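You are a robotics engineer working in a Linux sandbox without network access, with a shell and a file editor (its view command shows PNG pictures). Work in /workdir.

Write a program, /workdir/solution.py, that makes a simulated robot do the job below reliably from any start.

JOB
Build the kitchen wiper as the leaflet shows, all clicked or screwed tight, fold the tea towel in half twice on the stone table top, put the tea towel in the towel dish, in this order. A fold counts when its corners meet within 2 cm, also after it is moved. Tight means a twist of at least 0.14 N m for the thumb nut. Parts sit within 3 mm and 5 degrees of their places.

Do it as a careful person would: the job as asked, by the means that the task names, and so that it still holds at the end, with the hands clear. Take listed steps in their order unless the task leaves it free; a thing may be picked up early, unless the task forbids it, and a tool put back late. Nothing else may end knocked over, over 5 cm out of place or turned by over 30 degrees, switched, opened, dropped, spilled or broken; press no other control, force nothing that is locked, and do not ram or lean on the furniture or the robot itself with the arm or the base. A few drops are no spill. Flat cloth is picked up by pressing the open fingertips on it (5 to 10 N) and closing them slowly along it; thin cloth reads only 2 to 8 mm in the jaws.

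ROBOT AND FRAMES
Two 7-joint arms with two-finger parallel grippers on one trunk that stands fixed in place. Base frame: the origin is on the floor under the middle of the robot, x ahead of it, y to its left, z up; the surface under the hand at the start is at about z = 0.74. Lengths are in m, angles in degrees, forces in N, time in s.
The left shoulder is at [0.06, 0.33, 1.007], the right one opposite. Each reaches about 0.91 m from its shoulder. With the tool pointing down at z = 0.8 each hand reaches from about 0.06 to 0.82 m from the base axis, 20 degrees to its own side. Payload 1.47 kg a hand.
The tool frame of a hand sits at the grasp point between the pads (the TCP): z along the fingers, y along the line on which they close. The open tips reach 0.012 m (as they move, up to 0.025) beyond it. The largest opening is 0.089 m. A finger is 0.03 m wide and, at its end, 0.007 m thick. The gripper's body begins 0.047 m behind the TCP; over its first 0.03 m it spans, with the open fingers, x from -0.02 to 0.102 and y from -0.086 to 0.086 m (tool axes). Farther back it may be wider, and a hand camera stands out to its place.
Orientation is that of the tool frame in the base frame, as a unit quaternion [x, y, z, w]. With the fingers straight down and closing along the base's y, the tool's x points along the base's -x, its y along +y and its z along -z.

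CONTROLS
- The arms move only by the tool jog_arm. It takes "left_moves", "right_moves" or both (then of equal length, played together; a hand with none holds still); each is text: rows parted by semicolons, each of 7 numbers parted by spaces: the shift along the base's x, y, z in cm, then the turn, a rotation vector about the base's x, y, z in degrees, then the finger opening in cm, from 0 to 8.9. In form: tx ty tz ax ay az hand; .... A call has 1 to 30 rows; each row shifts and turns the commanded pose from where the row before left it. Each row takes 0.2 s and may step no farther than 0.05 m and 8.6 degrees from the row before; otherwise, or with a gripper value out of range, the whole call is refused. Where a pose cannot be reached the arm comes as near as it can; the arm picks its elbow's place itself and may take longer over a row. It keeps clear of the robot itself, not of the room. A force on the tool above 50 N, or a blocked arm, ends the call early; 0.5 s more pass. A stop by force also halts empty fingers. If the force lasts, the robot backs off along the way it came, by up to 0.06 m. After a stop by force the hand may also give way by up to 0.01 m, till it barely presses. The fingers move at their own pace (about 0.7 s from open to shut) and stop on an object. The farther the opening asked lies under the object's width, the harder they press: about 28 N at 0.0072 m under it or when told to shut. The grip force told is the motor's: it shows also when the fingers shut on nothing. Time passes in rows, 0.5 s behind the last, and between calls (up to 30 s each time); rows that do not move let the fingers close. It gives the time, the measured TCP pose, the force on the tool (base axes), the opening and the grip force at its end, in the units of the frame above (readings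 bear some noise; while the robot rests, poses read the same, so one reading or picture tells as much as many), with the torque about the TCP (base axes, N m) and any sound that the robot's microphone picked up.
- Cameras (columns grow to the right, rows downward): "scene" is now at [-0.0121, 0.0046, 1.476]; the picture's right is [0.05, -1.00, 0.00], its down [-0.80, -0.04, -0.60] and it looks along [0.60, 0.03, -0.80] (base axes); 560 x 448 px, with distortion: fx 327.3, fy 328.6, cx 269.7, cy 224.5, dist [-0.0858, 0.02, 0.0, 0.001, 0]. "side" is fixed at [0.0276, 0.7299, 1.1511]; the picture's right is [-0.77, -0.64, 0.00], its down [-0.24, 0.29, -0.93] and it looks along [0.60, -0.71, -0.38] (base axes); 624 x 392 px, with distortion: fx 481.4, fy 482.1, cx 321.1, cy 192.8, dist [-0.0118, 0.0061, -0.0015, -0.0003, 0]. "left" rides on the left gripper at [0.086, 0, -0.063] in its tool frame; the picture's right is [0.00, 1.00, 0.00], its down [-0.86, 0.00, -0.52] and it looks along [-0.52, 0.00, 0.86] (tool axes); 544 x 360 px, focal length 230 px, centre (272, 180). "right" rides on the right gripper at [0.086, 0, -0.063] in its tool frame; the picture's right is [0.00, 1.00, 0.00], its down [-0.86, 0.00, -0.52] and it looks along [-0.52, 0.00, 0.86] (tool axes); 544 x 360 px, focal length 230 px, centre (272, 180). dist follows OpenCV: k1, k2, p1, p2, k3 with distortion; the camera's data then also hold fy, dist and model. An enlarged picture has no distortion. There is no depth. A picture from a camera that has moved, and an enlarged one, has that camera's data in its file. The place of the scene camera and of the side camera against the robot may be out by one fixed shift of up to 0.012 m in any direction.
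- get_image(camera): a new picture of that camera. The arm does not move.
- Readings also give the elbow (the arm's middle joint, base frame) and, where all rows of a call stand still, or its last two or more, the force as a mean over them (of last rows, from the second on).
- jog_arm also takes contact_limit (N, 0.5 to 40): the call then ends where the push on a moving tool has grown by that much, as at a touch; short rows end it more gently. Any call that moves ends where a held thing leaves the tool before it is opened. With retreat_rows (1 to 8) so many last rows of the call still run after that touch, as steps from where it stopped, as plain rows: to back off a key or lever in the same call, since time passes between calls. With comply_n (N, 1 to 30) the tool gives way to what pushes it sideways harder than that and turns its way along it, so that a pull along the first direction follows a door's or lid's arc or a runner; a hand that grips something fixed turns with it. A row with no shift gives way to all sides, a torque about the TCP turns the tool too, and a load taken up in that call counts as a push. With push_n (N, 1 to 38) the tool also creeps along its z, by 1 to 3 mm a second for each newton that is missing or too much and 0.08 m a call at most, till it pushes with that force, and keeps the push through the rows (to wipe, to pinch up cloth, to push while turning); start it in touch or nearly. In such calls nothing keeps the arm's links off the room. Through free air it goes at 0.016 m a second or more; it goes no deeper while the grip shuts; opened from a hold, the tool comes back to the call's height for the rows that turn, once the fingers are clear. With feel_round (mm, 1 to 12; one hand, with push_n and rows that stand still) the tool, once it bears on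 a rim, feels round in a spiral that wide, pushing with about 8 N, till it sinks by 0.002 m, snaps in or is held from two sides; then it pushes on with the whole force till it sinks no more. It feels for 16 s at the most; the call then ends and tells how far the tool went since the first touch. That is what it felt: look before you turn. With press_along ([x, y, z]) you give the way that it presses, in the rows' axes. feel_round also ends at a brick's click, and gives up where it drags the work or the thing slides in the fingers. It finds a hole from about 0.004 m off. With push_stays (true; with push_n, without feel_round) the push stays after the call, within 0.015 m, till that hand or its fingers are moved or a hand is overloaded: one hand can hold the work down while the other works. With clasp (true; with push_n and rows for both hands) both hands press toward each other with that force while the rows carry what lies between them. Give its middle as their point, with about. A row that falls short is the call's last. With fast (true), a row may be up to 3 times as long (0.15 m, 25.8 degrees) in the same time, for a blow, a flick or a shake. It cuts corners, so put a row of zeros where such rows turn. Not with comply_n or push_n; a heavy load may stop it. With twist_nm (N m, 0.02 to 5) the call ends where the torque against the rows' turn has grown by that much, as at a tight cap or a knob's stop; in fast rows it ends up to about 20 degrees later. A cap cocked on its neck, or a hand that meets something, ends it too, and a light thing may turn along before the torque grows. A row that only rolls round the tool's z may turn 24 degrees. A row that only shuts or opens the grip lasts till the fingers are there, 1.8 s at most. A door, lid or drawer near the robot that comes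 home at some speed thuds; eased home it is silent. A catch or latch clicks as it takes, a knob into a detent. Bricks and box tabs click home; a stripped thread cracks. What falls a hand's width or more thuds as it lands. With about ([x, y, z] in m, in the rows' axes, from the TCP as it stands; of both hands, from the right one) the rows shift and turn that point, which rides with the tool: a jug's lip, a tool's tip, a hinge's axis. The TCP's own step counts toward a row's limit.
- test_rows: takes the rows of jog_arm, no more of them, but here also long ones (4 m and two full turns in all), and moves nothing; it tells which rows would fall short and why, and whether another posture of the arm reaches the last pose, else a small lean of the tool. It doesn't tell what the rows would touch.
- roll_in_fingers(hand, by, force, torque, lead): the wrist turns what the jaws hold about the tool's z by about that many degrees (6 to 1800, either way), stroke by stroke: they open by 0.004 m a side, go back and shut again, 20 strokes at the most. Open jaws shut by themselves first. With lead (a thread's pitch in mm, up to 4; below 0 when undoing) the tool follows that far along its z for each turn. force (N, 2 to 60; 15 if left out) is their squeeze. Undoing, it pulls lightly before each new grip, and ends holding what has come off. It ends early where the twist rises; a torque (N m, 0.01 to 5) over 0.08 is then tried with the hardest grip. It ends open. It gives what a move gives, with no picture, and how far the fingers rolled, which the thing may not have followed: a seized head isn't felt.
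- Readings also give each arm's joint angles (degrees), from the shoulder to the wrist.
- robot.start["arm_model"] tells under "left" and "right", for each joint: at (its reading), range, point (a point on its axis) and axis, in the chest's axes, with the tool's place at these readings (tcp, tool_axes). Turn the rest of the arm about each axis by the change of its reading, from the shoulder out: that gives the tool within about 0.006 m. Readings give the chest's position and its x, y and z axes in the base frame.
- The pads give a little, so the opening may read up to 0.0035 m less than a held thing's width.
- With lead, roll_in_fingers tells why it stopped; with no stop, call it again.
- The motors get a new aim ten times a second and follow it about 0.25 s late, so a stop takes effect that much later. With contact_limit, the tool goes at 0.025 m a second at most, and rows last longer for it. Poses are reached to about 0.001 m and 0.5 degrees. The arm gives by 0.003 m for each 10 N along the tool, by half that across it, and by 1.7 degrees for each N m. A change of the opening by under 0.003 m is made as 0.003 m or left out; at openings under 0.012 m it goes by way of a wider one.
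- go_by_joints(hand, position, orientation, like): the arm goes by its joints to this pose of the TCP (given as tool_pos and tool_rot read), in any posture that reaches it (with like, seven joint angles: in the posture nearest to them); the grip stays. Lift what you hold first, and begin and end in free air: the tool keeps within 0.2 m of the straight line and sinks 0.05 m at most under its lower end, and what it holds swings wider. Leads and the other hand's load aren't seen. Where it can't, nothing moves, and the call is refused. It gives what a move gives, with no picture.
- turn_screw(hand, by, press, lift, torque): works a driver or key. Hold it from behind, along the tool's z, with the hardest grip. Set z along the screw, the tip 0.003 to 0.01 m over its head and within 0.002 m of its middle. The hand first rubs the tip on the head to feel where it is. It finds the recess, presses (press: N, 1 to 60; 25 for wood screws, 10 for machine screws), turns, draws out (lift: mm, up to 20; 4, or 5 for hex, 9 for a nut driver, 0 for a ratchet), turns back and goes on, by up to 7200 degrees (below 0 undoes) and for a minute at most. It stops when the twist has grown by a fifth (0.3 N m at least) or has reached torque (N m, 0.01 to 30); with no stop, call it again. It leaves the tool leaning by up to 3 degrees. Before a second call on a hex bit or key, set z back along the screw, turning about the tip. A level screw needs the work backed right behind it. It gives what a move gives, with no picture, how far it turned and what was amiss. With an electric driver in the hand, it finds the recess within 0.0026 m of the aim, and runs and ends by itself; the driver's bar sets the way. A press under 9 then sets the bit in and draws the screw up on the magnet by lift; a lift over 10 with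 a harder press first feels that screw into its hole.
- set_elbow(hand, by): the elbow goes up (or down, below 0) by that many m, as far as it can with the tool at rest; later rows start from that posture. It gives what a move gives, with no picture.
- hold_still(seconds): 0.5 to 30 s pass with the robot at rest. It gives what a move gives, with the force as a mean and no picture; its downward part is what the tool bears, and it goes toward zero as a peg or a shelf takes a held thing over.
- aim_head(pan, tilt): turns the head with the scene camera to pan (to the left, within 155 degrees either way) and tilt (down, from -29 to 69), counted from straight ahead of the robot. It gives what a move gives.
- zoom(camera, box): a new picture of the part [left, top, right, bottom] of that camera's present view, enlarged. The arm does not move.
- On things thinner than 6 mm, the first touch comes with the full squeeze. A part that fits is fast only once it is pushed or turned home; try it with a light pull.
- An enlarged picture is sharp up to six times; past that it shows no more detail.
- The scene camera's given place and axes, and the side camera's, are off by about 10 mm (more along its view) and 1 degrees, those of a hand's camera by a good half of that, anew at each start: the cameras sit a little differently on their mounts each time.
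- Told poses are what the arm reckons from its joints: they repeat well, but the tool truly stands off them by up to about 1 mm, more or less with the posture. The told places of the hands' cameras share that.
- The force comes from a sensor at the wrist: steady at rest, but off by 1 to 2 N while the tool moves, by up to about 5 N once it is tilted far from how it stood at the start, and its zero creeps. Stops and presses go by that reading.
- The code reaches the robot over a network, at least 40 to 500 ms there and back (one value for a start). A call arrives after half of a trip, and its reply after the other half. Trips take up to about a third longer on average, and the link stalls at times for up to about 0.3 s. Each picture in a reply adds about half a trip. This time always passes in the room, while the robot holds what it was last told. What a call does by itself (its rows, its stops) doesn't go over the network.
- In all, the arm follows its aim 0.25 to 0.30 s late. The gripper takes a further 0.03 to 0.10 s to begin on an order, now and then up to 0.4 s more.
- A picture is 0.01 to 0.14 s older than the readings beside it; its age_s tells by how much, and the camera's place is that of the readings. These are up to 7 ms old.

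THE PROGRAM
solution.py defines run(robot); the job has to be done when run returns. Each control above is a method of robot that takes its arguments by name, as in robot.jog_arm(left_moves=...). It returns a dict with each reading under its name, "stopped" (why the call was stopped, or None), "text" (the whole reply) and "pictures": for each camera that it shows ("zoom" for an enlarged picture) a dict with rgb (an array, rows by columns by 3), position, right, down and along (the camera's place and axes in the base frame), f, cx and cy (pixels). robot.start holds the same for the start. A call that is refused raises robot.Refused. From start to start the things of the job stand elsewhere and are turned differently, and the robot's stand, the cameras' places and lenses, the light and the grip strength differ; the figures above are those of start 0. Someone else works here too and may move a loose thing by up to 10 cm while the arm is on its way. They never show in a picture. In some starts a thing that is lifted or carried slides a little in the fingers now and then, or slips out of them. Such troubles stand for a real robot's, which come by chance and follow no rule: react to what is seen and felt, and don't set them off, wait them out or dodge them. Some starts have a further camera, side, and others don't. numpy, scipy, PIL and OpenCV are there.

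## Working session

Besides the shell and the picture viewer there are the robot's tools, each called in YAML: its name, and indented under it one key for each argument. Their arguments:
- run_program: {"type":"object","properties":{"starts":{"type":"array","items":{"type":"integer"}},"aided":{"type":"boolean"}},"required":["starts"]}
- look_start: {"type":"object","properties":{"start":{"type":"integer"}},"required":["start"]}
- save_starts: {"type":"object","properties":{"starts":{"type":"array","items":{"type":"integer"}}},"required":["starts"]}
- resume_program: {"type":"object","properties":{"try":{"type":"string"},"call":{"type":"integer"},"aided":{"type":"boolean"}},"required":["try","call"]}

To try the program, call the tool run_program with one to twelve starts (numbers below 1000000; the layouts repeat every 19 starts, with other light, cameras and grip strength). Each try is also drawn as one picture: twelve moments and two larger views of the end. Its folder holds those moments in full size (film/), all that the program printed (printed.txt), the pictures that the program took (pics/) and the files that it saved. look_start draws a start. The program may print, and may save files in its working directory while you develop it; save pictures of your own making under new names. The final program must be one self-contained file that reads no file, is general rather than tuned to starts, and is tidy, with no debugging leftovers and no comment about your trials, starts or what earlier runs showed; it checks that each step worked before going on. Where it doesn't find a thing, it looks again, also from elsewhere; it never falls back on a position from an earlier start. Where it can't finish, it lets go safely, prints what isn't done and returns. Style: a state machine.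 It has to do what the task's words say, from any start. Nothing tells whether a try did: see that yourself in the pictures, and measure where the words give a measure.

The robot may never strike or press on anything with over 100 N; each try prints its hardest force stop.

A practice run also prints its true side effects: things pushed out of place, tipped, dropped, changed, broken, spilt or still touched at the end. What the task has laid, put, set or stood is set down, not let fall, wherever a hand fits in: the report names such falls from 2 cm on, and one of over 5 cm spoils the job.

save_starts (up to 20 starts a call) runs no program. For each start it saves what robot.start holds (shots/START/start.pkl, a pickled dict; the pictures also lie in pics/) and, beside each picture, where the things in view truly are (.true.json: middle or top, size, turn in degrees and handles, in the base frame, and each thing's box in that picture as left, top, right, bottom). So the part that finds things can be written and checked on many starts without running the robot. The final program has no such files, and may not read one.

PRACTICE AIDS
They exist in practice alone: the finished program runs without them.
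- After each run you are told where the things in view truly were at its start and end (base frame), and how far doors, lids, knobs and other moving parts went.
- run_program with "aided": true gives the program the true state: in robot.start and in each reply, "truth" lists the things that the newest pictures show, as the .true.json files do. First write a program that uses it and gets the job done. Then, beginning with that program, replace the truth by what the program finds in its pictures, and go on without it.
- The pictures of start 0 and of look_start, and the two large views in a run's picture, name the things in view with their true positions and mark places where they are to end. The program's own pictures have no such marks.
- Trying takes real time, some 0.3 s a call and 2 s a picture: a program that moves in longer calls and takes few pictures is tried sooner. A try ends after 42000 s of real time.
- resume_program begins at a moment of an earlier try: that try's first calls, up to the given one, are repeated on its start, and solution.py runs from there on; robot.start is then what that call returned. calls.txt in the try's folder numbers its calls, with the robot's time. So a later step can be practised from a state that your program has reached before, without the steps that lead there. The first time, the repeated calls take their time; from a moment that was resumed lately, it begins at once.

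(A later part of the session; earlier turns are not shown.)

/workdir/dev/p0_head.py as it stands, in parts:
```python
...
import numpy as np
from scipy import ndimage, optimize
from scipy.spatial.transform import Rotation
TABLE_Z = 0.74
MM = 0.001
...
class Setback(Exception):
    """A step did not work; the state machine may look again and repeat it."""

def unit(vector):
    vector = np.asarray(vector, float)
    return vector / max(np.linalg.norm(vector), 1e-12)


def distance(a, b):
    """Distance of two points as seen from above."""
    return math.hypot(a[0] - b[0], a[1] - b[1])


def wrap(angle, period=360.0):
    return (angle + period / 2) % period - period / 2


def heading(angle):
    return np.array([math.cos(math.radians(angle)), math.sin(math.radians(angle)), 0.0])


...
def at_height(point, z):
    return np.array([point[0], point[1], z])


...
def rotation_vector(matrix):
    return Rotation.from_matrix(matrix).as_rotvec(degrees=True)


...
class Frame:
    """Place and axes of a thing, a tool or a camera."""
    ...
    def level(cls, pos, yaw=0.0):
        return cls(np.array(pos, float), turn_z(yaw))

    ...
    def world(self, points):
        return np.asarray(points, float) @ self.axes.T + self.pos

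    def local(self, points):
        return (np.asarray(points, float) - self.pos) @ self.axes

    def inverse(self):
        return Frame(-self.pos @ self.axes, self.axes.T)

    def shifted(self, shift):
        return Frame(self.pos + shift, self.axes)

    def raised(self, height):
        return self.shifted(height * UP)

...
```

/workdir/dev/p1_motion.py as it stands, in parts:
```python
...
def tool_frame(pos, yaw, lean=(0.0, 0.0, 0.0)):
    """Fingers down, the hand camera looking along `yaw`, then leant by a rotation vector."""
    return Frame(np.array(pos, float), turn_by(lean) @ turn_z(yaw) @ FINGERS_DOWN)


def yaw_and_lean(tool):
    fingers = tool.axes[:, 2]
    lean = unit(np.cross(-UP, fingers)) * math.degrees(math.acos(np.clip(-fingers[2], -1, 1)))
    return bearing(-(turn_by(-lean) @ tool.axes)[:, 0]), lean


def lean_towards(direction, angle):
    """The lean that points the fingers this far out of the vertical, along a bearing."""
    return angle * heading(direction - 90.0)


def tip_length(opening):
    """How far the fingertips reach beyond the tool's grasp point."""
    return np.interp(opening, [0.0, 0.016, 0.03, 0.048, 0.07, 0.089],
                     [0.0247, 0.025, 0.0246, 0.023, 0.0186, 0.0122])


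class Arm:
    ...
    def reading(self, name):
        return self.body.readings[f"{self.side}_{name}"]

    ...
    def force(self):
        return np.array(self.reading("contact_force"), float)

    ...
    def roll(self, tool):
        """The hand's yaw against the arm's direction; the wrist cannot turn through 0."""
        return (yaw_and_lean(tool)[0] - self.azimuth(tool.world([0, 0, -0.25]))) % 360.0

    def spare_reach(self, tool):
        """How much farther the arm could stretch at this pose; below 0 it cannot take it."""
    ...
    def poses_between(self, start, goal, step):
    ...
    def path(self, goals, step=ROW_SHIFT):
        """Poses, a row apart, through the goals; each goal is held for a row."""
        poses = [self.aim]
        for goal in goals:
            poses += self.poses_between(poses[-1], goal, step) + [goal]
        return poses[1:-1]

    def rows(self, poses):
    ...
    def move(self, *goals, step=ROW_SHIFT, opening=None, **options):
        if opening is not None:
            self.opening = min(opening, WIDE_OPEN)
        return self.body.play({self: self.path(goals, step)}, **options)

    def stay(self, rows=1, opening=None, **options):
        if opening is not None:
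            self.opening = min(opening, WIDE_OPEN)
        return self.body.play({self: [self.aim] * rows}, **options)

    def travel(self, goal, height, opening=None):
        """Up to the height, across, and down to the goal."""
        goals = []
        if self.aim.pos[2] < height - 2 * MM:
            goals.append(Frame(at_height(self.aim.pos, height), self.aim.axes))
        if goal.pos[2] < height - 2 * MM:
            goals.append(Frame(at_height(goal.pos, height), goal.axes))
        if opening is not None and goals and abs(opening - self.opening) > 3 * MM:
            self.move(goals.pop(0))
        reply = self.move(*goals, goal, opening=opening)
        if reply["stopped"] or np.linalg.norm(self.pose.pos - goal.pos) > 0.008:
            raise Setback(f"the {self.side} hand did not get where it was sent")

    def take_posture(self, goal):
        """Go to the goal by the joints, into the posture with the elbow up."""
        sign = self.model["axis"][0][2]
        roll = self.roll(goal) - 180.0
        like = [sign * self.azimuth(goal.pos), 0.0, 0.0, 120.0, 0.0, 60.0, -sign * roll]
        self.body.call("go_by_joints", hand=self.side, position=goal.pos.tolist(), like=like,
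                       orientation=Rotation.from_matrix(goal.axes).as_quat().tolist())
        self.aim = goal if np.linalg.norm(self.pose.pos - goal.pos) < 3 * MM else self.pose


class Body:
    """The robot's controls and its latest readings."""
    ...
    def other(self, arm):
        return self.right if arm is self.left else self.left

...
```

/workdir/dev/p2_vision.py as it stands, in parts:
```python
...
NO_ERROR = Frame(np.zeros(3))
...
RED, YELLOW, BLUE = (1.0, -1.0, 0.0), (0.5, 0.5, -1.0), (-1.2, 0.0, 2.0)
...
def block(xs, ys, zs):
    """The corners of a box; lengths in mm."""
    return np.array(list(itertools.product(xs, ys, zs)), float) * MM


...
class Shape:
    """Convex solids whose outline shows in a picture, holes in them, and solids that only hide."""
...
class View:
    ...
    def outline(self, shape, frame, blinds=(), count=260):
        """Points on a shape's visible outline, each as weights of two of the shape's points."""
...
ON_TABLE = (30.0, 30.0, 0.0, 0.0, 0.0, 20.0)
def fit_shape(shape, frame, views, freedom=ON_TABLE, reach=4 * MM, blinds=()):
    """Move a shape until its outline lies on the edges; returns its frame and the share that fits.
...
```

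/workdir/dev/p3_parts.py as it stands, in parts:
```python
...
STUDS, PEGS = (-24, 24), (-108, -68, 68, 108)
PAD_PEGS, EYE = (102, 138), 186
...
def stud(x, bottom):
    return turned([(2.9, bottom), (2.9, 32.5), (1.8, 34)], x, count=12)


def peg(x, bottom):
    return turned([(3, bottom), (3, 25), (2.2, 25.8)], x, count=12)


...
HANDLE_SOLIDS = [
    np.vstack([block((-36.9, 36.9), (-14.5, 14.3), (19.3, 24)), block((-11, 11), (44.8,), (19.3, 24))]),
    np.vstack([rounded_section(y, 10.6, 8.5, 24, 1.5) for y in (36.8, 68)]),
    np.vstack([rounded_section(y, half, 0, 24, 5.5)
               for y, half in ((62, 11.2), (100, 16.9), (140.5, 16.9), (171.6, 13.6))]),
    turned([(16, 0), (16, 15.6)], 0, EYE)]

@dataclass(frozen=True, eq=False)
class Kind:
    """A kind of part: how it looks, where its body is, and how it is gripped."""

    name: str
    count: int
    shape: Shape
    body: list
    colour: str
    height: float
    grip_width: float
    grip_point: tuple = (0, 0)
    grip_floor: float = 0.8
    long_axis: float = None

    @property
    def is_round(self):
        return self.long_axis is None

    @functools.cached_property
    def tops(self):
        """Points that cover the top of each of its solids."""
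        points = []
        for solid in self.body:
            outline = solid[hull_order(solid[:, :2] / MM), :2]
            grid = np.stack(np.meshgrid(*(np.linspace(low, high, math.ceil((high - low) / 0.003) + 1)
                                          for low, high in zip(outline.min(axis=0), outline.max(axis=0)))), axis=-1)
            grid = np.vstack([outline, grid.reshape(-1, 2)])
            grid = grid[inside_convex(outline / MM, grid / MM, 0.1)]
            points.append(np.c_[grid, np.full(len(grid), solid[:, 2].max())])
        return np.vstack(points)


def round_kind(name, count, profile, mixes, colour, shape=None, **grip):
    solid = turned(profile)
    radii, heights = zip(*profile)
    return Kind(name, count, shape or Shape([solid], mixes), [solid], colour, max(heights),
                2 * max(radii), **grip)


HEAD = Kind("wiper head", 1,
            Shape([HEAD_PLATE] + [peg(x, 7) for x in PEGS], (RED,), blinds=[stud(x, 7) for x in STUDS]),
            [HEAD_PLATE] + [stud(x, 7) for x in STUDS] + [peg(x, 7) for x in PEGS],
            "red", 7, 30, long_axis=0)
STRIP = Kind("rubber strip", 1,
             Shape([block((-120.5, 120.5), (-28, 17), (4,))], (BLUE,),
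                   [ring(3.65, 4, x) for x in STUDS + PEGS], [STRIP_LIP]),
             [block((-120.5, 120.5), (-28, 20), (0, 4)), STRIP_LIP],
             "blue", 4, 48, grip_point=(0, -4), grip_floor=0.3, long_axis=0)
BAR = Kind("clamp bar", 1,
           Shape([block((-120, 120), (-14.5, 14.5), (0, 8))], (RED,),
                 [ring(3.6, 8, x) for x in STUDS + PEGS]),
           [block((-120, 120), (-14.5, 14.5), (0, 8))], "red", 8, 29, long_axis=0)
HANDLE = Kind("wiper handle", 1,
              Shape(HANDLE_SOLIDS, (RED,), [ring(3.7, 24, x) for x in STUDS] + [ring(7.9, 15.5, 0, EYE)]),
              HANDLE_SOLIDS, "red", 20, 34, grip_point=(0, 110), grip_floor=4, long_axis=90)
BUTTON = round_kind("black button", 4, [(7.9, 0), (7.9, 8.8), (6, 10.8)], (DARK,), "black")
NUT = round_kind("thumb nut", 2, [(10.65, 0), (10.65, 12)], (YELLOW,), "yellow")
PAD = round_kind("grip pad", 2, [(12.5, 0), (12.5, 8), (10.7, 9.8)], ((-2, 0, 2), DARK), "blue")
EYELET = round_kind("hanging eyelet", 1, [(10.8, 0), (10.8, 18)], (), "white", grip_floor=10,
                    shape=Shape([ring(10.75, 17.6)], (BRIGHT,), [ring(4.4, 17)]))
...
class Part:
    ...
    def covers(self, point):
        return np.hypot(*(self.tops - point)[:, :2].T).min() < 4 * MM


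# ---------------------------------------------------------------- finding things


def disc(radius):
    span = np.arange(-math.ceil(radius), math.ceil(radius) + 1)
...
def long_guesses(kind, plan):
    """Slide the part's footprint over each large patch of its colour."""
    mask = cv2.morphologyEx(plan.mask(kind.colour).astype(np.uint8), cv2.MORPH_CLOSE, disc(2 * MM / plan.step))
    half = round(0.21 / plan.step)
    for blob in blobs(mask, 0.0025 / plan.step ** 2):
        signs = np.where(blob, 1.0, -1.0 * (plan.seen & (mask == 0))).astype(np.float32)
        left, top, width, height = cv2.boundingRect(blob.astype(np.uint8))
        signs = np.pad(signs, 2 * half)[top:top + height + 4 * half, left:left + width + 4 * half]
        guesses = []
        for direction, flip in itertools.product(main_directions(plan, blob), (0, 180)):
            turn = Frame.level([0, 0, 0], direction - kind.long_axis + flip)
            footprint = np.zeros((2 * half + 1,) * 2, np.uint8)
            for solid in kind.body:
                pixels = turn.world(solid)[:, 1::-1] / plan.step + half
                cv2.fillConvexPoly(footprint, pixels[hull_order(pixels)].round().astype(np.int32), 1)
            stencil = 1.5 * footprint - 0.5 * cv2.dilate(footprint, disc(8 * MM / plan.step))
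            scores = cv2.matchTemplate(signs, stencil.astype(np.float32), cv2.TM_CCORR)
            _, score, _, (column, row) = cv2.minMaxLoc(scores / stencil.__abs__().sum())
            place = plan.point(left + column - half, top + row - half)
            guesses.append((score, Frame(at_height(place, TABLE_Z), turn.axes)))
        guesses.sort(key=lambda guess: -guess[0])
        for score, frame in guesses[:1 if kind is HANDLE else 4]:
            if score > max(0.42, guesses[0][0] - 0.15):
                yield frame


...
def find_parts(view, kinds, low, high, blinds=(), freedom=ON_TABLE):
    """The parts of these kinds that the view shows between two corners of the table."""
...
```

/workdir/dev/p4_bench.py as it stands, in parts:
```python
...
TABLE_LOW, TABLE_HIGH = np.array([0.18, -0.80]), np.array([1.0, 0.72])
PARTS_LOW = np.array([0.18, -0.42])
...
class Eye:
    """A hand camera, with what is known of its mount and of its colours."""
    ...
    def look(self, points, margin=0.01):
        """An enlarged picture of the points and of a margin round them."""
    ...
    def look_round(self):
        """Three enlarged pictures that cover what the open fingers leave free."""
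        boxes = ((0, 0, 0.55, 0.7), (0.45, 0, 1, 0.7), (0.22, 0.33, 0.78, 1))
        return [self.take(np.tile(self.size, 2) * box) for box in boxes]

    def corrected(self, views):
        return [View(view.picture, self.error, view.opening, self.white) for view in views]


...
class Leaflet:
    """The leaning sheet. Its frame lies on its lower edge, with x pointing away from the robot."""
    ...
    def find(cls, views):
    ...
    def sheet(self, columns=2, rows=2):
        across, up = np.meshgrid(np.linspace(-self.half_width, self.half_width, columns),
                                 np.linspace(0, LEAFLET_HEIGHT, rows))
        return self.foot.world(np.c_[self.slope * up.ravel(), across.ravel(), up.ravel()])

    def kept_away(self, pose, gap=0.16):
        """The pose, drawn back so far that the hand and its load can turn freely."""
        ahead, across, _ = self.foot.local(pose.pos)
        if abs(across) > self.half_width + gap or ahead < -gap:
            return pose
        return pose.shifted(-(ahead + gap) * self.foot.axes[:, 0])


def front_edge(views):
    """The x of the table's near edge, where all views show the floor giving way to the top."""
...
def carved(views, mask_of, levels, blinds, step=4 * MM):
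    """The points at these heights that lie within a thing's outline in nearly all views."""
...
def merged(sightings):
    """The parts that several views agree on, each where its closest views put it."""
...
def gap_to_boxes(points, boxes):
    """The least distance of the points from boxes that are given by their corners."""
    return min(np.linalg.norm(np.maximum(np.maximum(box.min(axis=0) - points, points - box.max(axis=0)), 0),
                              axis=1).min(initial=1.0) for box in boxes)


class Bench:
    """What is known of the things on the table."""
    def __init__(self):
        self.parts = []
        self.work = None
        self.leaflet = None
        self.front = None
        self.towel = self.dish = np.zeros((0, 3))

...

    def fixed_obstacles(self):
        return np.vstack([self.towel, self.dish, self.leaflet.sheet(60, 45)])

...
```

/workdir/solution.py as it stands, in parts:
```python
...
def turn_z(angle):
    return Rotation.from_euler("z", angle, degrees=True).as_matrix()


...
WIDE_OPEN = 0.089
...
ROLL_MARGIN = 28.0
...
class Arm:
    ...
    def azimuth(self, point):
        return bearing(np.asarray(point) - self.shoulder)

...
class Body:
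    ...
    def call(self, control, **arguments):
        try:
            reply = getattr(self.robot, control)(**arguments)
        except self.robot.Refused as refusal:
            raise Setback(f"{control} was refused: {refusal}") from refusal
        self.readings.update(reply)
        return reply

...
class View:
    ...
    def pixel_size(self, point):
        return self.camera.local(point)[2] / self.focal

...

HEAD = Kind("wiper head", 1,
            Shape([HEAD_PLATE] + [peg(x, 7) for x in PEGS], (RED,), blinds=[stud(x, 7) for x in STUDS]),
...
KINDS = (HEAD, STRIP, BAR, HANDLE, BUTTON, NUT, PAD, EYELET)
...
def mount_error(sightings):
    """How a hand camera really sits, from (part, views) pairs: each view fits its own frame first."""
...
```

View /workdir/pics/m.png

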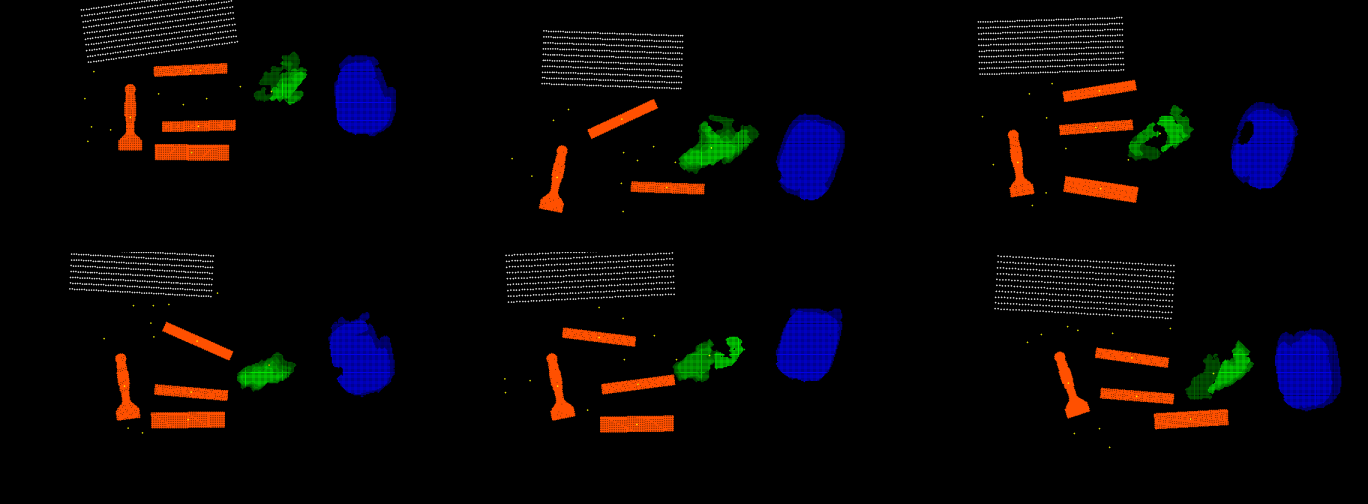

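```bash
cd /workdir/dev; python3 - <<'E'
s=open('p3_parts.py').read()
s=s.replace("            for solid in kind.body:\n                pixels = turn","            for solid in kind.shape.solids:\n                pixels = turn")
s=s.replace("for score, frame in guesses[:1 if kind is HANDLE else 4]:","for score, frame in guesses[:1 if kind.long_axis else 4]:")
s=s.replace("stencil.__abs__().sum()","abs(stencil).sum()")
s=s.replace("grip_point=(0, 110)","grip_point=(0, 120)")
s=s.replace('''

# ---------------------------------------------------------------- finding things
''','''

@dataclass(frozen=True, eq=False)
class Seat:
    """A step of the leaflet: a part's place on the head, and the turns that it may have there.

    `entry` is the height over that place at which the part first meets its pegs.
    """

    kind: Kind
    place: tuple
    turns: tuple
    entry: float

    def frames(self, head):
        return [head @ Frame.level(np.array(self.place) * MM, turn) for turn in self.turns]

    @property
    def solids(self):
        return Part(self.kind, self.frames(NO_ERROR)[0]).solids


ANY_TURN = (0, 90, 180, 270)
SEATS = [Seat(STRIP, (0, 0, 7), (0,), 27), Seat(BAR, (0, 0, 11), (0, 180), 23),
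         *(Seat(BUTTON, (x, 0, 19), (0, 180), 7) for x in (-68, 68, -108, 108)),
         Seat(HANDLE, (0, 0, 0), (0,), 15),
         *(Seat(NUT, (x, 0, 24), ANY_TURN, 10) for x in STUDS),
         *(Seat(PAD, (0, y, 24), (90, 270), 5) for y in PAD_PEGS),
         Seat(EYELET, (0, EYE, 7), ANY_TURN, 9)]
HANDLE_STEP = [seat.kind for seat in SEATS].index(HANDLE)


def work_kind(count):
    """The wiper after so many steps, known by the outline of its uppermost long part."""
    if count == 0:
        return HEAD
    added = [solid for seat in SEATS[:count] for solid in seat.solids]
    small = [solid for seat in SEATS[:count] if seat.kind.is_round for solid in seat.solids]
    posts = [stud(x, 11) for x in STUDS] + [peg(x, 11) for x in PEGS]
    bar = np.vstack([block((-120, 120), (-14.5,), (11, 19)), block((-120, 120), (14.5,), (18, 19))])
    wiper = replace(HEAD, name="wiper", body=HEAD.body + added)
    if count == 1:
        shape = Shape([block((-120.5, 120.5), (-28, 17), (11,))], (BLUE,), blinds=posts + added[1:])
        return replace(wiper, shape=shape, colour="blue", height=11)
    if count <= HANDLE_STEP:
        return replace(wiper, shape=Shape([bar], (RED,), blinds=posts + small), height=19)
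    shape = Shape([bar] + HANDLE_SOLIDS, (RED,), blinds=posts + small)
    return replace(HANDLE, name="wiper", body=wiper.body, shape=shape)


WORK_KINDS = [work_kind(count) for count in range(len(SEATS) + 1)]


# ---------------------------------------------------------------- finding things
''')
open('p3_parts.py','w').write(s)
s=open('p1_motion.py').read()
i=s.index('    def travel(');j=s.index('    def take_posture(')
s=s[:i]+'''    def reach(self, *goals, **options):
        """Move through free air, and insist on arriving."""
        reply = self.move(*goals, **options)
        if reply["stopped"] or np.linalg.norm(self.pose.pos - goals[-1].pos) > 0.006:
            raise Setback(f"the {self.side} hand did not get where it was sent")

    def lower(self, goal, limit, step=0.005):
        """Go towards the goal until a touch; returns the height that is left."""
        self.move(goal, step=step, contact_limit=limit)
        return self.pose.pos[2] - goal.pos[2]

    def come_down_to(self, goal):
        """Descend to the goal and make up for what the joints' friction keeps it off."""
        self.reach(goal, step=0.006)
        pose = self.pose
        self.move(Frame(2 * goal.pos - at_height(pose.pos, goal.pos[2]), goal.axes @ pose.axes.T @ goal.axes))

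'''+s[j:]
s=s.replace("        return poses[1:-1]\n","        return poses[1:-1]\n")
open('p1_motion.py','w').write(s)
E
cat > p5_hands.py <<'E'


# ---------------------------------------------------------------- picking up and putting down

TRAVEL_Z = 0.83
HOVER = 0.045
SQUEEZE, JAW_PLAY = 0.008, 0.013
PARKING = {"left": tool_frame([0.36, 0.42, 1.05], 100), "right": tool_frame([0.36, -0.45, 1.05], 100)}
NEAREST, SPARE_REACH = 0.21, 0.008


def hand_blocks(opening):
    """Boxes that hold the whole hand with its camera, in the tool frame."""
    half, tip = opening / 2 / MM, tip_length(opening) / MM
    blocks = [block((-20, 102), (-45, 45), (-77, -47)), block((-42, 110), (-55, 55), (-250, -77))]
    for side, (thickness, top, bottom) in itertools.product(
            (-1, 1), ((7.5, tip - 22, tip), (15, tip - 45, tip - 22), (32, -77, tip - 45))):
        blocks.append(block((-15, 15), (side * half, side * (half + thickness)), (top, bottom)))
    return blocks


def can_take(arm, tool, spare=SPARE_REACH):
    return arm.spare_reach(tool) > spare and distance(tool.pos, arm.shoulder) > NEAREST


@dataclass
class Grasp:
    """A way to grip a part: the hand, its pose, and the part's frame as seen from the tool."""

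    arm: Arm
    tool: Frame
    held: Frame
    opening: float
    cost: float

    def tool_for(self, frame):
        return frame @ self.held.inverse()


def grasp_pose(part, yaw, lean, along):
    """The tool's pose with its lowest edge just over the table and the part between the pads."""
    kind = part.kind
    point = part.middle + (0 if kind.is_round else along * heading(part.frame.yaw + kind.long_axis))
    tool = tool_frame(np.zeros(3), yaw, lean_towards(yaw + 180, lean))
    corner = tool.world([-0.015, 0, tip_length(kind.grip_width * MM)])
    place = at_height(point, part.frame.pos[2] + kind.grip_floor * MM) + 0.015 * (1 - lean / 45) * heading(yaw)
    return tool.shifted(place - corner)


class Hands:
    """Moves the hands over the table, and parts with them."""

    def __init__(self, body, bench):
        self.body, self.bench = body, bench
        self.eyes = {arm: Eye(arm) for arm in body.arms}

    def waypoints(self, arm, goal, height):
        start = Frame(at_height(arm.aim.pos, max(height, arm.aim.pos[2])), arm.aim.axes)
        end = Frame(at_height(goal.pos, max(height, goal.pos[2])), goal.axes)
        leaflet = self.bench.leaflet
        poses = [arm.aim, start, *(map(leaflet.kept_away, (start, end)) if leaflet else ()), end, goal]
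        return [pose for before, pose in zip(poses, poses[1:-1])
                if np.linalg.norm(pose.pos - before.pos) > 2 * MM] + [goal]

    def park(self, arm):
        if np.linalg.norm(arm.aim.pos - PARKING[arm.side].pos) > 0.02:
            arm.reach(*self.waypoints(arm, PARKING[arm.side], 0.9))

    def go(self, arm, goal, opening=None):
        """Travel with an empty hand, above everything on the table."""
        self.park(self.body.other(arm))
        first, *others = self.waypoints(arm, goal, TRAVEL_Z)
        if others and arm.aim.pos[2] < TRAVEL_Z - 0.025:
            arm.reach(first)
            arm.reach(*others, opening=opening)
        else:
            arm.reach(first, *others, opening=opening)

    def gap(self, tool, opening, obstacles):
        near = obstacles[np.hypot(*(obstacles - tool.pos)[:, :2].T) < 0.25]
        return gap_to_boxes(tool.local(near), hand_blocks(opening))

    def grasps(self, part, arm, leans=(0,), offsets=(0,)):
        """The grasps that the arm can reach without touching anything else, best first."""
        kind, obstacles, found = part.kind, self.bench.obstacles(part), []
        yaws = range(0, 360, 10) if kind.is_round else [part.frame.yaw + kind.long_axis + turn for turn in (0, 180)]
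        for yaw, lean, along in itertools.product(yaws, leans, (0,) if kind.is_round else offsets):
            tool = grasp_pose(part, yaw, lean, along)
            if not (can_take(arm, tool) and can_take(arm, tool.raised(HOVER), 0.0)):
                continue
            for play in (JAW_PLAY, JAW_PLAY / 2):
                opening = kind.grip_width * MM + play
                gap = self.gap(tool, opening, obstacles)
                if gap > 2 * MM:
                    frame = Frame.level(part.frame.pos, yaw) if kind.is_round else part.frame
                    cost = (max(0, 8 - gap / MM) + (JAW_PLAY - play) / MM + lean / 3 + abs(along) / 0.01
                            + abs(arm.roll(tool) - 180) / 90)
                    found.append(Grasp(arm, tool, tool.inverse() @ frame, opening, cost))
        return sorted(found, key=lambda grasp: grasp.cost)

    def look_at(self, arm, part, blinds=()):
        """Measure a part anew from where the hand is, searching round it if it has been moved."""
        eye, kind = self.eyes[arm], part.kind
        blinds = [*blinds, *self.bench.blinds]
        points = part.frame.world(kind.shape.points)
        hidden = [solid for other in self.bench.things if other is not part
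                  and distance(other.middle, part.middle) < 0.2 for solid in other.solids]
        view = eye.look(points, 0.012)
        frame, merit = fit_shape(kind.shape, part.frame, [view], ON_TABLE, 4 * MM, blinds)
        if merit < 0.75:
            frame, merit = fit_shape(kind.shape, part.frame, [view], ON_TABLE, 4 * MM, blinds + hidden)
        if merit < 0.75:
            found = self.search(arm, part, blinds)
            frame, merit = found.frame, found.merit
        part.frame, part.merit = frame, merit

    def search(self, arm, part, blinds):
        """The part of that kind nearest to where it was, other than those known elsewhere."""
        span = 0.14 if part.kind.is_round else 0.3
        found = [new for view in self.eyes[arm].look_round()
                 for new in find_parts(view, [part.kind], part.middle - span, part.middle + span, blinds)
                 if new.merit > 0.8
                 and not any(other.covers(new.middle) for other in self.bench.things if other is not part)]
        if not found:
            raise Lost(f"the {part.kind.name} is no longer where it was")
        new = min(found, key=lambda new: distance(new.middle, part.middle))
        if part.kind.long_axis == 0 and part.kind.colour == "red" and abs(wrap(new.frame.yaw - part.frame.yaw)) > 90:
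            new.frame = new.frame @ Frame.level([0, 0, 0], 180)
        return new

    def pick(self, part, choose):
        """Look at the part from just above, grip it and check the grip; `choose` gives the grasp."""
        grasp = choose(part)
        for _ in range(4):
            self.go(grasp.arm, grasp.tool.raised(HOVER), grasp.opening)
            self.look_at(grasp.arm, part)
            before, grasp = grasp, choose(part)
            if grasp.arm is before.arm and np.linalg.norm(grasp.tool.pos - before.tool.pos) < 0.008 \
                    and np.linalg.norm(rotation_vector(grasp.tool.axes @ before.tool.axes.T)) < 25:
                break
        else:
            raise Lost(f"the {part.kind.name} does not stay where it is")
        arm, width = grasp.arm, part.kind.grip_width * MM
        arm.reach(grasp.tool.raised(HOVER - 0.008), opening=grasp.opening)
        if arm.lower(grasp.tool, 5) > 2 * MM:
            raise Lost(f"the fingers met something on their way to the {part.kind.name}")
        frame = grasp.tool @ grasp.held
        arm.stay(opening=width - SQUEEZE)
        if not -4 * MM < arm.width - width < 2 * MM:
            raise Lost(f"the fingers missed the {part.kind.name}")
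        held = arm.pose.inverse() @ frame
        grasp.held = Frame(np.array([held.pos[0], grasp.held.pos[1], held.pos[2]]), grasp.held.axes)
        return grasp

    def check_hold(self, part, grasp):
        """Measure how the part sits between the fingers."""
        arm, kind = grasp.arm, part.kind
        if arm.width < kind.grip_width * MM - 5 * MM:
            raise Lost(f"the {kind.name} slipped out of the fingers")
        frame = arm.pose @ grasp.held
        view = self.eyes[arm].look(frame.world(kind.shape.points), 0.006)
        frame, merit = fit_shape(kind.shape, frame, [view], (2, 2, 0.7, 1, 1, 1), 3 * MM)
        return view, frame, merit

    def carry(self, part, grasp, goal):
        """Carry a part to the goal, only just above whatever lies under its way."""
        arm, obstacles = grasp.arm, self.bench.obstacles(part, sheet=False)
        tree = spatial.cKDTree(obstacles[:, :2])
        load = np.vstack([grasp.held.world(part.kind.tops[::7]), block((-15, 15), (-1, 1), (24,))
                          * [1, part.kind.grip_width / 2 + 8, 1]])
        floor = arm.aim.pos[2] - ((arm.aim @ grasp.held).pos[2] - TABLE_Z)
        poses = [arm.aim] + arm.path(self.waypoints(arm, goal, 0.0), 0.02)
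        tops = [obstacles[list(set().union(*tree.query_ball_point(pose.world(load)[:, :2], 0.014))), 2]
                .max(initial=TABLE_Z) for pose in poses]
        heights = floor + ndimage.maximum_filter1d(tops, 3) - TABLE_Z + 0.008
        poses = [arm.aim] + [Frame(at_height(pose.pos, z), pose.axes) for pose, z in zip(poses, heights)] + [goal]
        poses.insert(2, poses[1])
        poses.insert(-1, poses[-2])
        rows = [row for a, b in zip(poses, poses[1:]) for row in arm.poses_between(a, b, 0.03)]
        if self.body.play({arm: rows})["stopped"] or arm.width < part.kind.grip_width * MM - 5 * MM:
            part.frame = Frame.level(at_height((arm.pose @ grasp.held).pos, TABLE_Z), (arm.pose @ grasp.held).yaw)
            raise Lost(f"the {part.kind.name} was lost on the way")

    def let_go(self, arm, part, play=JAW_PLAY / 2):
        arm.stay(opening=part.kind.grip_width * MM + play)

    def put_down(self, part, grasp, frame):
        """Set a held part down on the table."""
        arm, tool = grasp.arm, grasp.tool_for(frame)
        self.carry(part, grasp, tool.raised(0.01))
        arm.lower(tool.raised(-0.5 * MM), 4)
        part.frame = frame
        self.let_go(arm, part)
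        arm.reach(arm.aim.raised(HOVER))
E
python3 - <<'E'
s=open('/workdir/dev/p0_head.py').read()
s=s.replace("from scipy import ndimage, optimize","from scipy import ndimage, optimize, spatial")
s=s.replace('''

def unit(vector)''','''

class Lost(Setback):
    """A part is not where it should be."""


def unit(vector)''')
open('/workdir/dev/p0_head.py','w').write(s)
s=open('/workdir/dev/p4_bench.py').read()
i=s.index('    def fixed_obstacles')
s=s[:i]+'''    def obstacles(self, *ignored, sheet=True):
        """Points on the tops of everything that stands on the table."""
        return np.vstack([self.towel, self.dish] + [self.leaflet.sheet(60, 45)] * sheet
                         + [part.tops for part in self.things if part not in ignored])
'''
open('/workdir/dev/p4_bench.py','w').write(s)
E
cat > xdev.py <<'E'


# ---- dev wrapper
import pickle, sys, io, base64, types, re, time
np.set_printoptions(precision=4,suppress=True,linewidth=200)
def truth(b,name): return [t for t in b.readings.get('truth',[]) if t['name']==name]
def extra(r):
    t=' | '.join(l for l in r['text'].split('\n') if not any(l.startswith(k) for k in('left_','right_','chest','head pan','time_s','truth')) and 'joints allow' not in l)
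    return t.replace('the force on the tool changed by as much as was asked; the commanded pose now lies on the row\'s line, as far along as the tool got','TOUCH')
LOG=open('log.txt','w')
def log(*a):
    print(*a,file=LOG); LOG.flush()
_call=Body.call
def _logged(self,control,**k):
    r=_call(self,control,**k)
    self.count=getattr(self,'count',0)+1
    if control in('zoom','get_image'):
        log(self.count,control,k.get('camera'),k.get('box')); return r
    sides=[s for s in('left','right') if s+'_moves' in k or k.get('hand')==s]
    o={a:b for a,b in k.items() if not a.endswith('_moves') and a not in('hand','like','orientation','position')}
    for s in sides:
        a=getattr(self,s); y,l=yaw_and_lean(a.pose)
        log(self.count,'t%.1f'%r['time_s'],control[:4],s[0],k.get(s+'_moves','').count(';')+1,o or '',a.pose.pos,'y%.1f l%.1f'%(y,np.linalg.norm(l)),'F',a.force.round(1),'Tz',a.reading('torque')[2],'g',a.width,a.reading('finger_force'),extra(r))
    return r
Body.call=_logged
_fit=fit_shape
def draw(view,items,name):
    im=np.clip(view.colour*140,0,255).astype(np.uint8); im=cv2.resize(im,None,fx=1.5,fy=1.5,interpolation=cv2.INTER_CUBIC)
    for shape,frame,*bl in items:
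        for p in view.outline(shape,frame,*bl)[3]:
            cv2.circle(im,tuple(np.round(((p+0.5)*1.5-0.5)*8).astype(int).tolist()),6,(0,255,0),-1,cv2.LINE_AA,3)
    cv2.imwrite(name,im[...,::-1])
E
```

```text
(no output)
```

```bash
cd /workdir/dev; cat > p6_wiper.py <<'E'


# ---------------------------------------------------------------- building the wiper

HEAD_ROOM = block((-130, 130), (-46, 38), (0,))
HANDLE_ROOM = block((-36, 36), (0, 212), (0,))
WORK_POINTS = np.array([(-108, 0, 0), (108, 0, 0), (0, EYE, 0)]) * MM
FAR_LEANS, FAR_OFFSETS = range(0, 61, 5), (0, -0.035, 0.035, -0.07, 0.07)


def intrudes(points, places, yaw, rooms):
    """For each place, whether one of the points lies in the rooms of a thing put there."""
    axes = turn_z(yaw)[:2, :2]
    local = (points[:, :2] @ axes)[None] - (places[:, :2] @ axes)[:, None]
    return np.any([np.all((local > room[0, :2]) & (local < room[-1, :2]), axis=2).any(axis=1) for room in rooms], axis=0)


def room_round(kind, margin):
    low, high = kind.tops.min(axis=0) - margin, kind.tops.max(axis=0) + margin
    return block((low[0], high[0]), (low[1], high[1]), (0,)) / MM


def thinned(points, step=0.008):
    return points[np.unique((points[:, :2] / step).round(), axis=0, return_index=True)[1]]


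class Builder:
    """Knows how each step of the leaflet is done. The left hand builds; the right one may fetch."""

    def __init__(self, hands):
        self.hands, self.bench = hands, hands.bench
        self.arm = hands.body.left
        self.step = 0
        self.site = None
        self.part = self.grasp = self.seated = None

    @property
    def seat(self):
        return SEATS[self.step]

    def places(self):
        grid = np.meshgrid(np.arange(self.bench.front, 0.76, 0.015), np.arange(-0.2, self.bench.left_end, 0.015), TABLE_Z)
        return np.stack(grid, axis=-1).reshape(-1, 3)

    def has_room(self, places, yaw, rooms, obstacles):
        """For each place, whether the rooms lie on the table, short of the leaflet and of the obstacles."""
        corners = places[:, None] + np.vstack(rooms) @ turn_z(yaw).T
        fits = ((corners[..., 0] > self.bench.front + 0.005) & (corners[..., 1] < self.bench.left_end)
                & (self.bench.leaflet.foot.local(corners)[..., 0] < -0.04)).all(axis=1)
        fits[fits] = ~intrudes(thinned(obstacles), places[fits], yaw, rooms)
        return fits

    def reach_cost(self, points):
        reach = np.hypot(*np.moveaxis(points - self.arm.shoulder, -1, 0)[:2])
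        return (np.maximum(reach - 0.58, 0) / 0.1) ** 2 + (np.maximum(0.33 - reach, 0) / 0.07) ** 2 \
            + 100 * ((reach > 0.69) | (reach < 0.25))

    def choose_site(self):
        """A place for the wiper that is easy to reach and needs the fewest parts moved."""
        head, options = self.bench.work, []
        fixed = np.vstack([self.bench.towel, self.bench.dish])
        choices = [(head.frame.pos[None], head.frame.yaw + turn, 0.0) for turn in (0, 180)]
        for places, yaw, cost in choices + [(self.places(), yaw, 1.0) for yaw in range(0, 360, 10)]:
            places = places[self.has_room(places, yaw, [HEAD_ROOM * 1.1, HANDLE_ROOM * 1.1], fixed)]
            if len(places) == 0:
                continue
            cost = cost + self.reach_cost(places[:, None] + WORK_POINTS @ turn_z(yaw).T).max(axis=1)
            for part in self.bench.parts:
                late = part.kind in (NUT, PAD, EYELET)
                cost += intrudes(thinned(part.tops, 0.004), places, yaw, [HEAD_ROOM + 0.004 * np.sign(HEAD_ROOM)] + [HANDLE_ROOM * 1.05] * late)
            azimuths = np.degrees(np.arctan2(*(places - self.arm.shoulder)[:, 1::-1].T))
            cost += np.maximum(abs(wrap(yaw + 90 - azimuths)) - 45, 0) / 60
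            options.append((cost.min(), Frame.level(places[np.argmin(cost)], yaw)))
        if not options or min(cost for cost, _ in options) > 50:
            raise Setback("there is no room to build the wiper")
        self.site = min(options, key=lambda option: option[0])[1]

    def fetching_grasp(self, part):
        """The best grasp by either hand; a leaning hand reaches farther."""
        for leans, offsets in (((0,), (0,)), (FAR_LEANS, FAR_OFFSETS)):
            grasps = [grasp for arm in self.hands.body.arms for grasp in self.hands.grasps(part, arm, leans, offsets)]
            if grasps:
                return min(grasps, key=lambda grasp: grasp.cost + 5 * (grasp.arm is not self.arm))
        raise Setback(f"no hand can get at the {part.kind.name}")

    def free_spot(self, part, grasp):
        """A place near the part, off the building site, where the left hand can grip it well."""
        rooms = [room_round(part.kind, 0.028)]
        site = self.site.world([point for room in (HEAD_ROOM, HANDLE_ROOM) for point in
                                itertools.product(*(np.arange(low, high + 1e-6, 0.012) for low, high in zip(room[0], room[-1])))])
        obstacles, options = np.vstack([self.bench.obstacles(part, sheet=False), site]), []
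        start = (grasp.tool @ grasp.held).yaw
        for turn in range(-180, 180, 15):
            places = self.places()
            places = places[self.has_room(places, start + turn, rooms, obstacles)]
            for place in places[np.argsort(np.hypot(*(places - part.frame.pos)[:, :2].T))][::3]:
                spot = Part(part.kind, Frame.level(place, start + turn))
                radial = not part.kind.is_round and abs(wrap(
                    spot.frame.yaw + part.kind.long_axis - self.arm.azimuth(spot.middle), 180)) < 40
                cost = distance(spot.middle, part.middle) / 0.1 + abs(turn) / 90 + self.reach_cost(spot.middle)
                if cost < 50 and not radial and can_take(grasp.arm, grasp.tool_for(spot.frame)):
                    options.append((cost, spot.frame))
        for _, frame in sorted(options, key=lambda option: option[0]):
            if self.hands.gap(grasp.tool_for(frame), grasp.opening, self.bench.obstacles(part)) > 4 * MM:
                return frame
        raise Setback(f"there is no free spot for the {part.kind.name}")

    def shift(self, part):
        """Move a part that is in the way, badly turned or too far off, to a free spot."""
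        grasp = self.hands.pick(part, self.fetching_grasp)
        self.hands.put_down(part, grasp, self.free_spot(part, grasp))

    def in_the_way(self, frame):
        rooms = [HEAD_ROOM] if self.step < HANDLE_STEP else [HANDLE_ROOM]
        return [part for part in self.bench.parts if intrudes(part.tops, frame.pos[None], frame.yaw, rooms)[0]]

    def lay_head(self):
        """Put the head on the building site, or on the way there."""
        head = self.bench.work
        turned_round = Frame.level([0, 0, 0], 180)
        grasp = self.hands.pick(head, self.fetching_grasp)
        goals = [frame for frame in (self.site, self.site @ turned_round) if can_take(grasp.arm, grasp.tool_for(frame))]
        if not goals:
            self.hands.put_down(head, grasp, self.free_spot(head, grasp))
            return
        self.hands.put_down(head, grasp, min(goals, key=lambda frame: abs(
            grasp.arm.roll(grasp.tool_for(frame)) - grasp.arm.roll(grasp.tool))))

    def head_is_on_site(self):
        head = self.bench.work
        if distance(head.frame.pos, self.site.pos) > 0.006 or abs(wrap(head.frame.yaw - self.site.yaw, 180)) > 3:
            return False
        if abs(wrap(head.frame.yaw - self.site.yaw)) > 90:
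            head.frame = head.frame @ Frame.level([0, 0, 0], 180)
        return True

    def seat_frames(self, grasp, margin=8.0):
        """The frames that the part may have on its seat and that the hand can give it, best first."""
        obstacles = self.bench.leaflet.sheet(60, 45)
        frames = [frame for frame in self.seat.frames(self.bench.work.frame)
                  if can_take(self.arm, grasp.tool_for(frame))
                  and abs(self.arm.roll(grasp.tool_for(frame)) - 180) < 180 - ROLL_MARGIN - margin
                  and self.hands.gap(grasp.tool_for(frame), grasp.opening, obstacles) > 0.008]
        return sorted(frames, key=lambda frame: abs(self.arm.roll(grasp.tool_for(frame)) - 180))

    def fitting_grasps(self, part):
        grasps = [grasp for grasp in self.hands.grasps(part, self.arm) if self.seat_frames(grasp)]
        return sorted(grasps, key=lambda grasp: grasp.cost + abs(
            self.arm.roll(grasp.tool_for(self.seat_frames(grasp)[0])) - self.arm.roll(grasp.tool)) / 60)

    def fitting_grasp(self, part):
        grasps = self.fitting_grasps(part)
        if not grasps:
            raise Setback(f"the {part.kind.name} cannot be gripped where it lies")
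        return grasps[0]

    def next_part(self):
        parts = [part for part in self.bench.parts if part.kind is self.seat.kind]
        if not parts:
            raise Lost(f"a {self.seat.kind.name} is missing")
        return min(parts, key=lambda part: distance(part.middle, self.bench.work.middle) + (not self.fitting_grasps(part)))

    def take(self):
        self.grasp = self.hands.pick(self.part, self.fitting_grasp)
        self.arm.reach(self.arm.aim.raised(0.01), step=0.01)
        self.measure_hold()

    def measure_hold(self):
        view, frame, merit = self.hands.check_hold(self.part, self.grasp)
        held = self.arm.pose.inverse() @ frame
        log("  hold", self.part.kind.name, round(merit, 2), (held.pos - self.grasp.held.pos) * 1000, rotation_vector(held.axes @ self.grasp.held.axes.T))
        draw(view, [(self.part.kind.shape, frame)], f"hold{self.hands.body.count}.png")
        if merit > 0.6:
            self.grasp.held = held

    def bring(self):
        """Hold the part just over its pegs, and correct for where both really are."""
        hands, arm, work, grasp = self.hands, self.arm, self.bench.work, self.grasp
        above = (self.seat.entry + 14) * MM
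        for _ in range(3):
            frame = self.seat_frames(grasp, 0.0)[0]
            hands.carry(self.part, grasp, grasp.tool_for(frame).raised(above))
            self.measure_hold()
            before = work.frame
            blinds = Part(self.part.kind, arm.pose @ grasp.held).solids
            hands.look_at(arm, work, blinds)
            log("  work", round(work.merit, 2), (work.frame.pos - before.pos) * 1000, round(work.frame.yaw - before.yaw, 2))
            if distance(before.pos, work.frame.pos) < 0.008:
                break
        self.seated = grasp.tool_for(self.seat_frames(grasp, 0.0)[0])

    def insert(self):
        arm, seat = self.arm, self.seat
        arm.move(self.seated.raised((seat.entry + 12) * MM))
        arm.come_down_to(self.seated.raised((seat.entry + 3) * MM))
        log("  off", (arm.pose.pos - self.seated.pos) * 1000, rotation_vector(arm.pose.axes @ self.seated.axes.T))
        goal = Frame(at_height(arm.aim.pos, self.seated.pos[2]), arm.aim.axes)
        left = arm.lower(goal.raised(-MM), 5, 0.002) - MM
        log("  left", left * 1000, (arm.pose.pos - self.seated.pos) * 1000)
        return left
E
cat > p8_survey.py <<'E'


# ---------------------------------------------------------------- looking over the table

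FORWARD = lean_towards(0, 20)
LEFT_LOOKOUTS = [tool_frame([0.36, 0.08, 1.08], 0), tool_frame([0.60, 0.10, 1.08], 130, FORWARD),
                 tool_frame([0.64, 0.33, 1.08], 215, FORWARD), tool_frame([0.36, 0.42, 1.08], -20)]
RIGHT_LOOKOUTS = [tool_frame([0.38, -0.42, 1.08], 20), tool_frame([0.62, -0.25, 1.08], 180, FORWARD / 2),
                  tool_frame([0.52, -0.06, 1.0], 110)]


class Surveyor:
    """Finds out where everything lies, and how the hand cameras sit."""

    def __init__(self, hands):
        self.hands, self.bench = hands, hands.bench
        self.left, self.right = hands.body.arms

    def tour(self, arm, lookouts):
        views = []
        for lookout in lookouts:
            self.hands.go(arm, lookout, WIDE_OPEN)
            views += self.hands.eyes[arm].look_round()
        return views

    def sightings(self, views, kinds, blinds, freedom=ON_TABLE):
        low = (self.bench.front or PARTS_LOW[0], PARTS_LOW[1])
        return [(part, view.pixel_size(part.middle)) for view in views
                for part in find_parts(view, kinds, low, TABLE_HIGH, blinds, freedom)]

    def first_look(self):
        """Work out the left camera's mount, the leaflet's place and the table's edge."""
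        bench, eye = self.bench, self.hands.eyes[self.left]
        self.right.take_posture(PARKING["right"])
        self.left.take_posture(LEFT_LOOKOUTS[0])
        views = self.tour(self.left, LEFT_LOOKOUTS)
        rough = merged(self.sightings(views, (HANDLE, BAR, HEAD), (), (30, 30, 15, 0, 0, 20)))
        rough = [Part(part.kind, Frame.level(at_height(part.frame.pos, TABLE_Z), part.frame.yaw)) for part in rough]
        eye.error = mount_error(rough, views)
        views = eye.corrected(views)
        bench.leaflet, bench.front = Leaflet.find(views), front_edge(views)
        self.find_parts(views, 0)
        bench.left_end = max(bench.leaflet.sheet()[:, 1].max() - 0.02, *(part.tops[:, 1].max() + 0.02 for part in bench.things))
        log("survey", eye.error.pos * 1000, rotation_vector(eye.error.axes))
        long_parts = [part for part in bench.things if not part.kind.is_round]
        near = min((part for part in long_parts if part.kind is not STRIP), key=lambda part: abs(distance(part.middle, self.left.shoulder) - 0.45))
        close = []
        for roll in (300, 220, 140, 60):
            pose = tool_frame(at_height(near.middle, 0.85), self.left.azimuth(near.middle) + roll)
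            self.hands.go(self.left, bench.leaflet.kept_away(pose))
            close.append(eye.look(near.frame.world(near.kind.shape.points), 0.01))
        eye.error = mount_error(long_parts, views + close * 2)
        log("close", eye.error.pos * 1000, rotation_vector(eye.error.axes))
        views = eye.corrected(views)
        for part in long_parts:
            part.frame = fit_shape(part.kind.shape, part.frame, views, blinds=bench.blinds)[0]
        eye = self.hands.eyes[self.right]
        right_views = self.tour(self.right, RIGHT_LOOKOUTS)
        eye.error = mount_error(long_parts, right_views, measured=True)
        log("right", eye.error.pos * 1000, rotation_vector(eye.error.axes))
        right_views = eye.corrected(right_views)
        bench.towel = carved(right_views, towel_mask, (0.005, 0.02, 0.035, 0.05), bench.blinds)
        bench.dish = carved(right_views, dish_mask, (0.02, 0.05), bench.blinds)

    def find_parts(self, views, step):
        bench = self.bench
        works = merged(self.sightings(views, [WORK_KINDS[step]], bench.blinds))
        if not works:
            raise Lost(f"the {WORK_KINDS[step].name} was not found")
        bench.work = works[0]
        needed = [seat.kind for seat in SEATS[step:]]
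        parts = merged(self.sightings(views, set(needed), bench.blinds + bench.work.solids * (step > 0)))
        bench.parts = [part for kind in KINDS
                       for part in [part for part in parts if part.kind is kind][:needed.count(kind)]]
E
cat > x6.py <<'E'
def report(b,bench):
    for p in bench.things:
        t=[t for t in truth(b,p.kind.name) if distance(t['centre'],p.middle)<0.04]
        log('  ',p.kind.name,p.frame.pos,round(p.frame.yaw,1),round(p.merit,2),[(x['centre'],x['yaw'],x['tilt']) for x in t])
def run(robot):
    b=Body(robot); bench=Bench(); H=Hands(b,bench); S=Surveyor(H); B=Builder(H); arm=b.left
    S.first_look(); report(b,bench)
    B.choose_site(); log('site',B.site.pos,B.site.yaw)
    for p in B.in_the_way(B.site): log('shift',p.kind.name); B.shift(p)
    while not B.head_is_on_site(): B.lay_head()
    for step in range(len(SEATS)):
        B.step=step; log('STEP',step,B.seat.kind.name)
        B.part=B.next_part()
        for p in B.in_the_way(bench.work.frame):
            if p is not B.part: B.shift(p)
        if not B.fitting_grasps(B.part): B.shift(B.part)
        B.take(); B.bring(); left=B.insert(); k=B.seat.kind
        if k in(BUTTON,PAD,EYELET):
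            for f in (10,20,30,38):
                r=arm.stay(3,push_n=f); log('  depth',(arm.pose.pos[2]-B.seated.pos[2])*1000)
                if 'click' in r['text']: break
        if k is NUT:
            arm.stay(3,push_n=3)
            for i in range(3):
                r=b.call('roll_in_fingers',hand='left',by=1800,lead=1.5,torque=0.2); arm.aim=arm.pose; arm.opening=arm.width
                log('  depth',(arm.pose.pos[2]-B.seated.pos[2])*1000)
                if 'twist' in extra(r): break
        H.let_go(arm,B.part); arm.move(arm.aim.raised(0.05))
        bench.parts.remove(B.part); bench.work.kind=WORK_KINDS[step+1]
        v=H.eyes[arm].look(Part(k,B.seat.frames(bench.work.frame)[0]).tops,0.02)
        draw(v,[(bench.work.kind.shape,bench.work.frame)],f'done{step:02d}.png')
        log('  truth',[(x['centre'],x['yaw'],x['tilt']) for n in (k.name,'wiper head') for x in truth(b,n) if distance(x['centre'],bench.work.frame.pos)<0.2])
E
cat > mk.sh <<'E'
#!/bin/bash
cd /workdir/dev; cat p[0-9]*.py "$@" > ../solution.py; python3 -m py_compile ../solution.py
E
chmod +x mk.sh; sed -i 's/        self.front = None/        self.front = self.left_end = None/' p4_bench.py; ./mk.sh xdev.py x6.py; python3 -c "
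import sys; sys.path.insert(0,'/workdir/dev')
from lib import *; print([len(k.tops) for k in WORK_KINDS])"
```

```text
[993, 2641, 3536, 3597, 3658, 3719, 3780, 4890, 4971, 5052, 5144, 5236, 5317]
```

run_program:
  starts: [16]
  aided: true

```text
start 16: the program crashed; ended at 94 s after 45 calls; force stops 0; side effects: wiper handle is still touched; picture: runs/008_start16/film.png
truly, at the start (base frame, m): wiper head middle [0.45, 0.135, 0.757], turned -90.0 degrees; rubber strip middle [0.38, 0.081, 0.746], turned -83.0 degrees; clamp bar middle [0.63, 0.113, 0.744], turned -94.0 degrees; wiper handle middle [0.503, 0.353, 0.754], turned -90.0 degrees; black button middle [0.355, 0.54, 0.745], turned -107.0 degrees; black button middle [0.357, 0.403, 0.745], turned 57.0 degrees; black button middle [0.556, 0.456, 0.745], turned 22.0 degrees; black button middle [0.388, 0.476, 0.745], turned 69.0 degrees; thumb nut middle [0.349, 0.28, 0.746], turned 142.0 degrees; thumb nut middle [0.514, 0.075, 0.746], turned 85.0 degrees; grip pad middle [0.621, -0.039, 0.745], turned 74.0 degrees; grip pad middle [0.562, 0.107, 0.745], turned 92.0 degrees; hanging eyelet middle [0.559, 0.222, 0.749], turned 80.0 degrees; tea towel middle [0.545, -0.135, 0.755], its own corners [[0.497, -0.034, 0.741], [0.465, -0.105, 0.741], [0.609, -0.286, 0.741], [0.666, -0.107, 0.741]], 41% lying open; stone table top top [0.64, 0.0, 0.74], turned -90.0 degrees; towel dish top [0.495, -0.45, 0.744], turned -111.0 degrees
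truly, at the end (base frame, m): wiper head middle [0.45, 0.135, 0.757], turned -90.0 degrees; rubber strip middle [0.38, 0.081, 0.746], turned -83.0 degrees; clamp bar middle [0.63, 0.113, 0.744], turned -94.0 degrees; wiper handle middle [0.503, 0.354, 0.754], turned -90.0 degrees; black button middle [0.355, 0.54, 0.745], turned -107.0 degrees; black button middle [0.357, 0.403, 0.745], turned 57.0 degrees; black button middle [0.556, 0.456, 0.745], turned 22.0 degrees; black button middle [0.388, 0.476, 0.745], turned 69.0 degrees; thumb nut middle [0.349, 0.28, 0.746], turned 142.0 degrees; thumb nut middle [0.514, 0.075, 0.746], turned 85.0 degrees; grip pad middle [0.621, -0.039, 0.745], turned 74.0 degrees; grip pad middle [0.562, 0.107, 0.745], turned 92.0 degrees; hanging eyelet middle [0.559, 0.222, 0.749], turned 80.0 degrees; tea towel middle [0.545, -0.135, 0.755], its own corners [[0.497, -0.034, 0.741], [0.465, -0.105, 0.741], [0.609, -0.286, 0.741], [0.666, -0.107, 0.741]], 41% lying open; stone table top top [0.64, 0.0, 0.74], turned -90.0 degrees; towel dish top [0.495, -0.45, 0.744], turned -111.0 degrees
Traceback (most recent call last):
  File "solution.py", line 1555, in run
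    for p in B.in_the_way(B.site): log('shift',p.kind.name); B.shift(p)
                                                             ~~~~~~~^^^
  File "solution.py", line 1351, in shift
    self.hands.put_down(part, grasp, self.free_spot(part, grasp))
                                     ~~~~~~~~~~~~~~^^^^^^^^^^^^^
  File "solution.py", line 1346, in free_spot
    raise Setback(f"there is no free spot for the {part.kind.name}")
<run_path>.Setback: there is no free spot for the wiper handle
```

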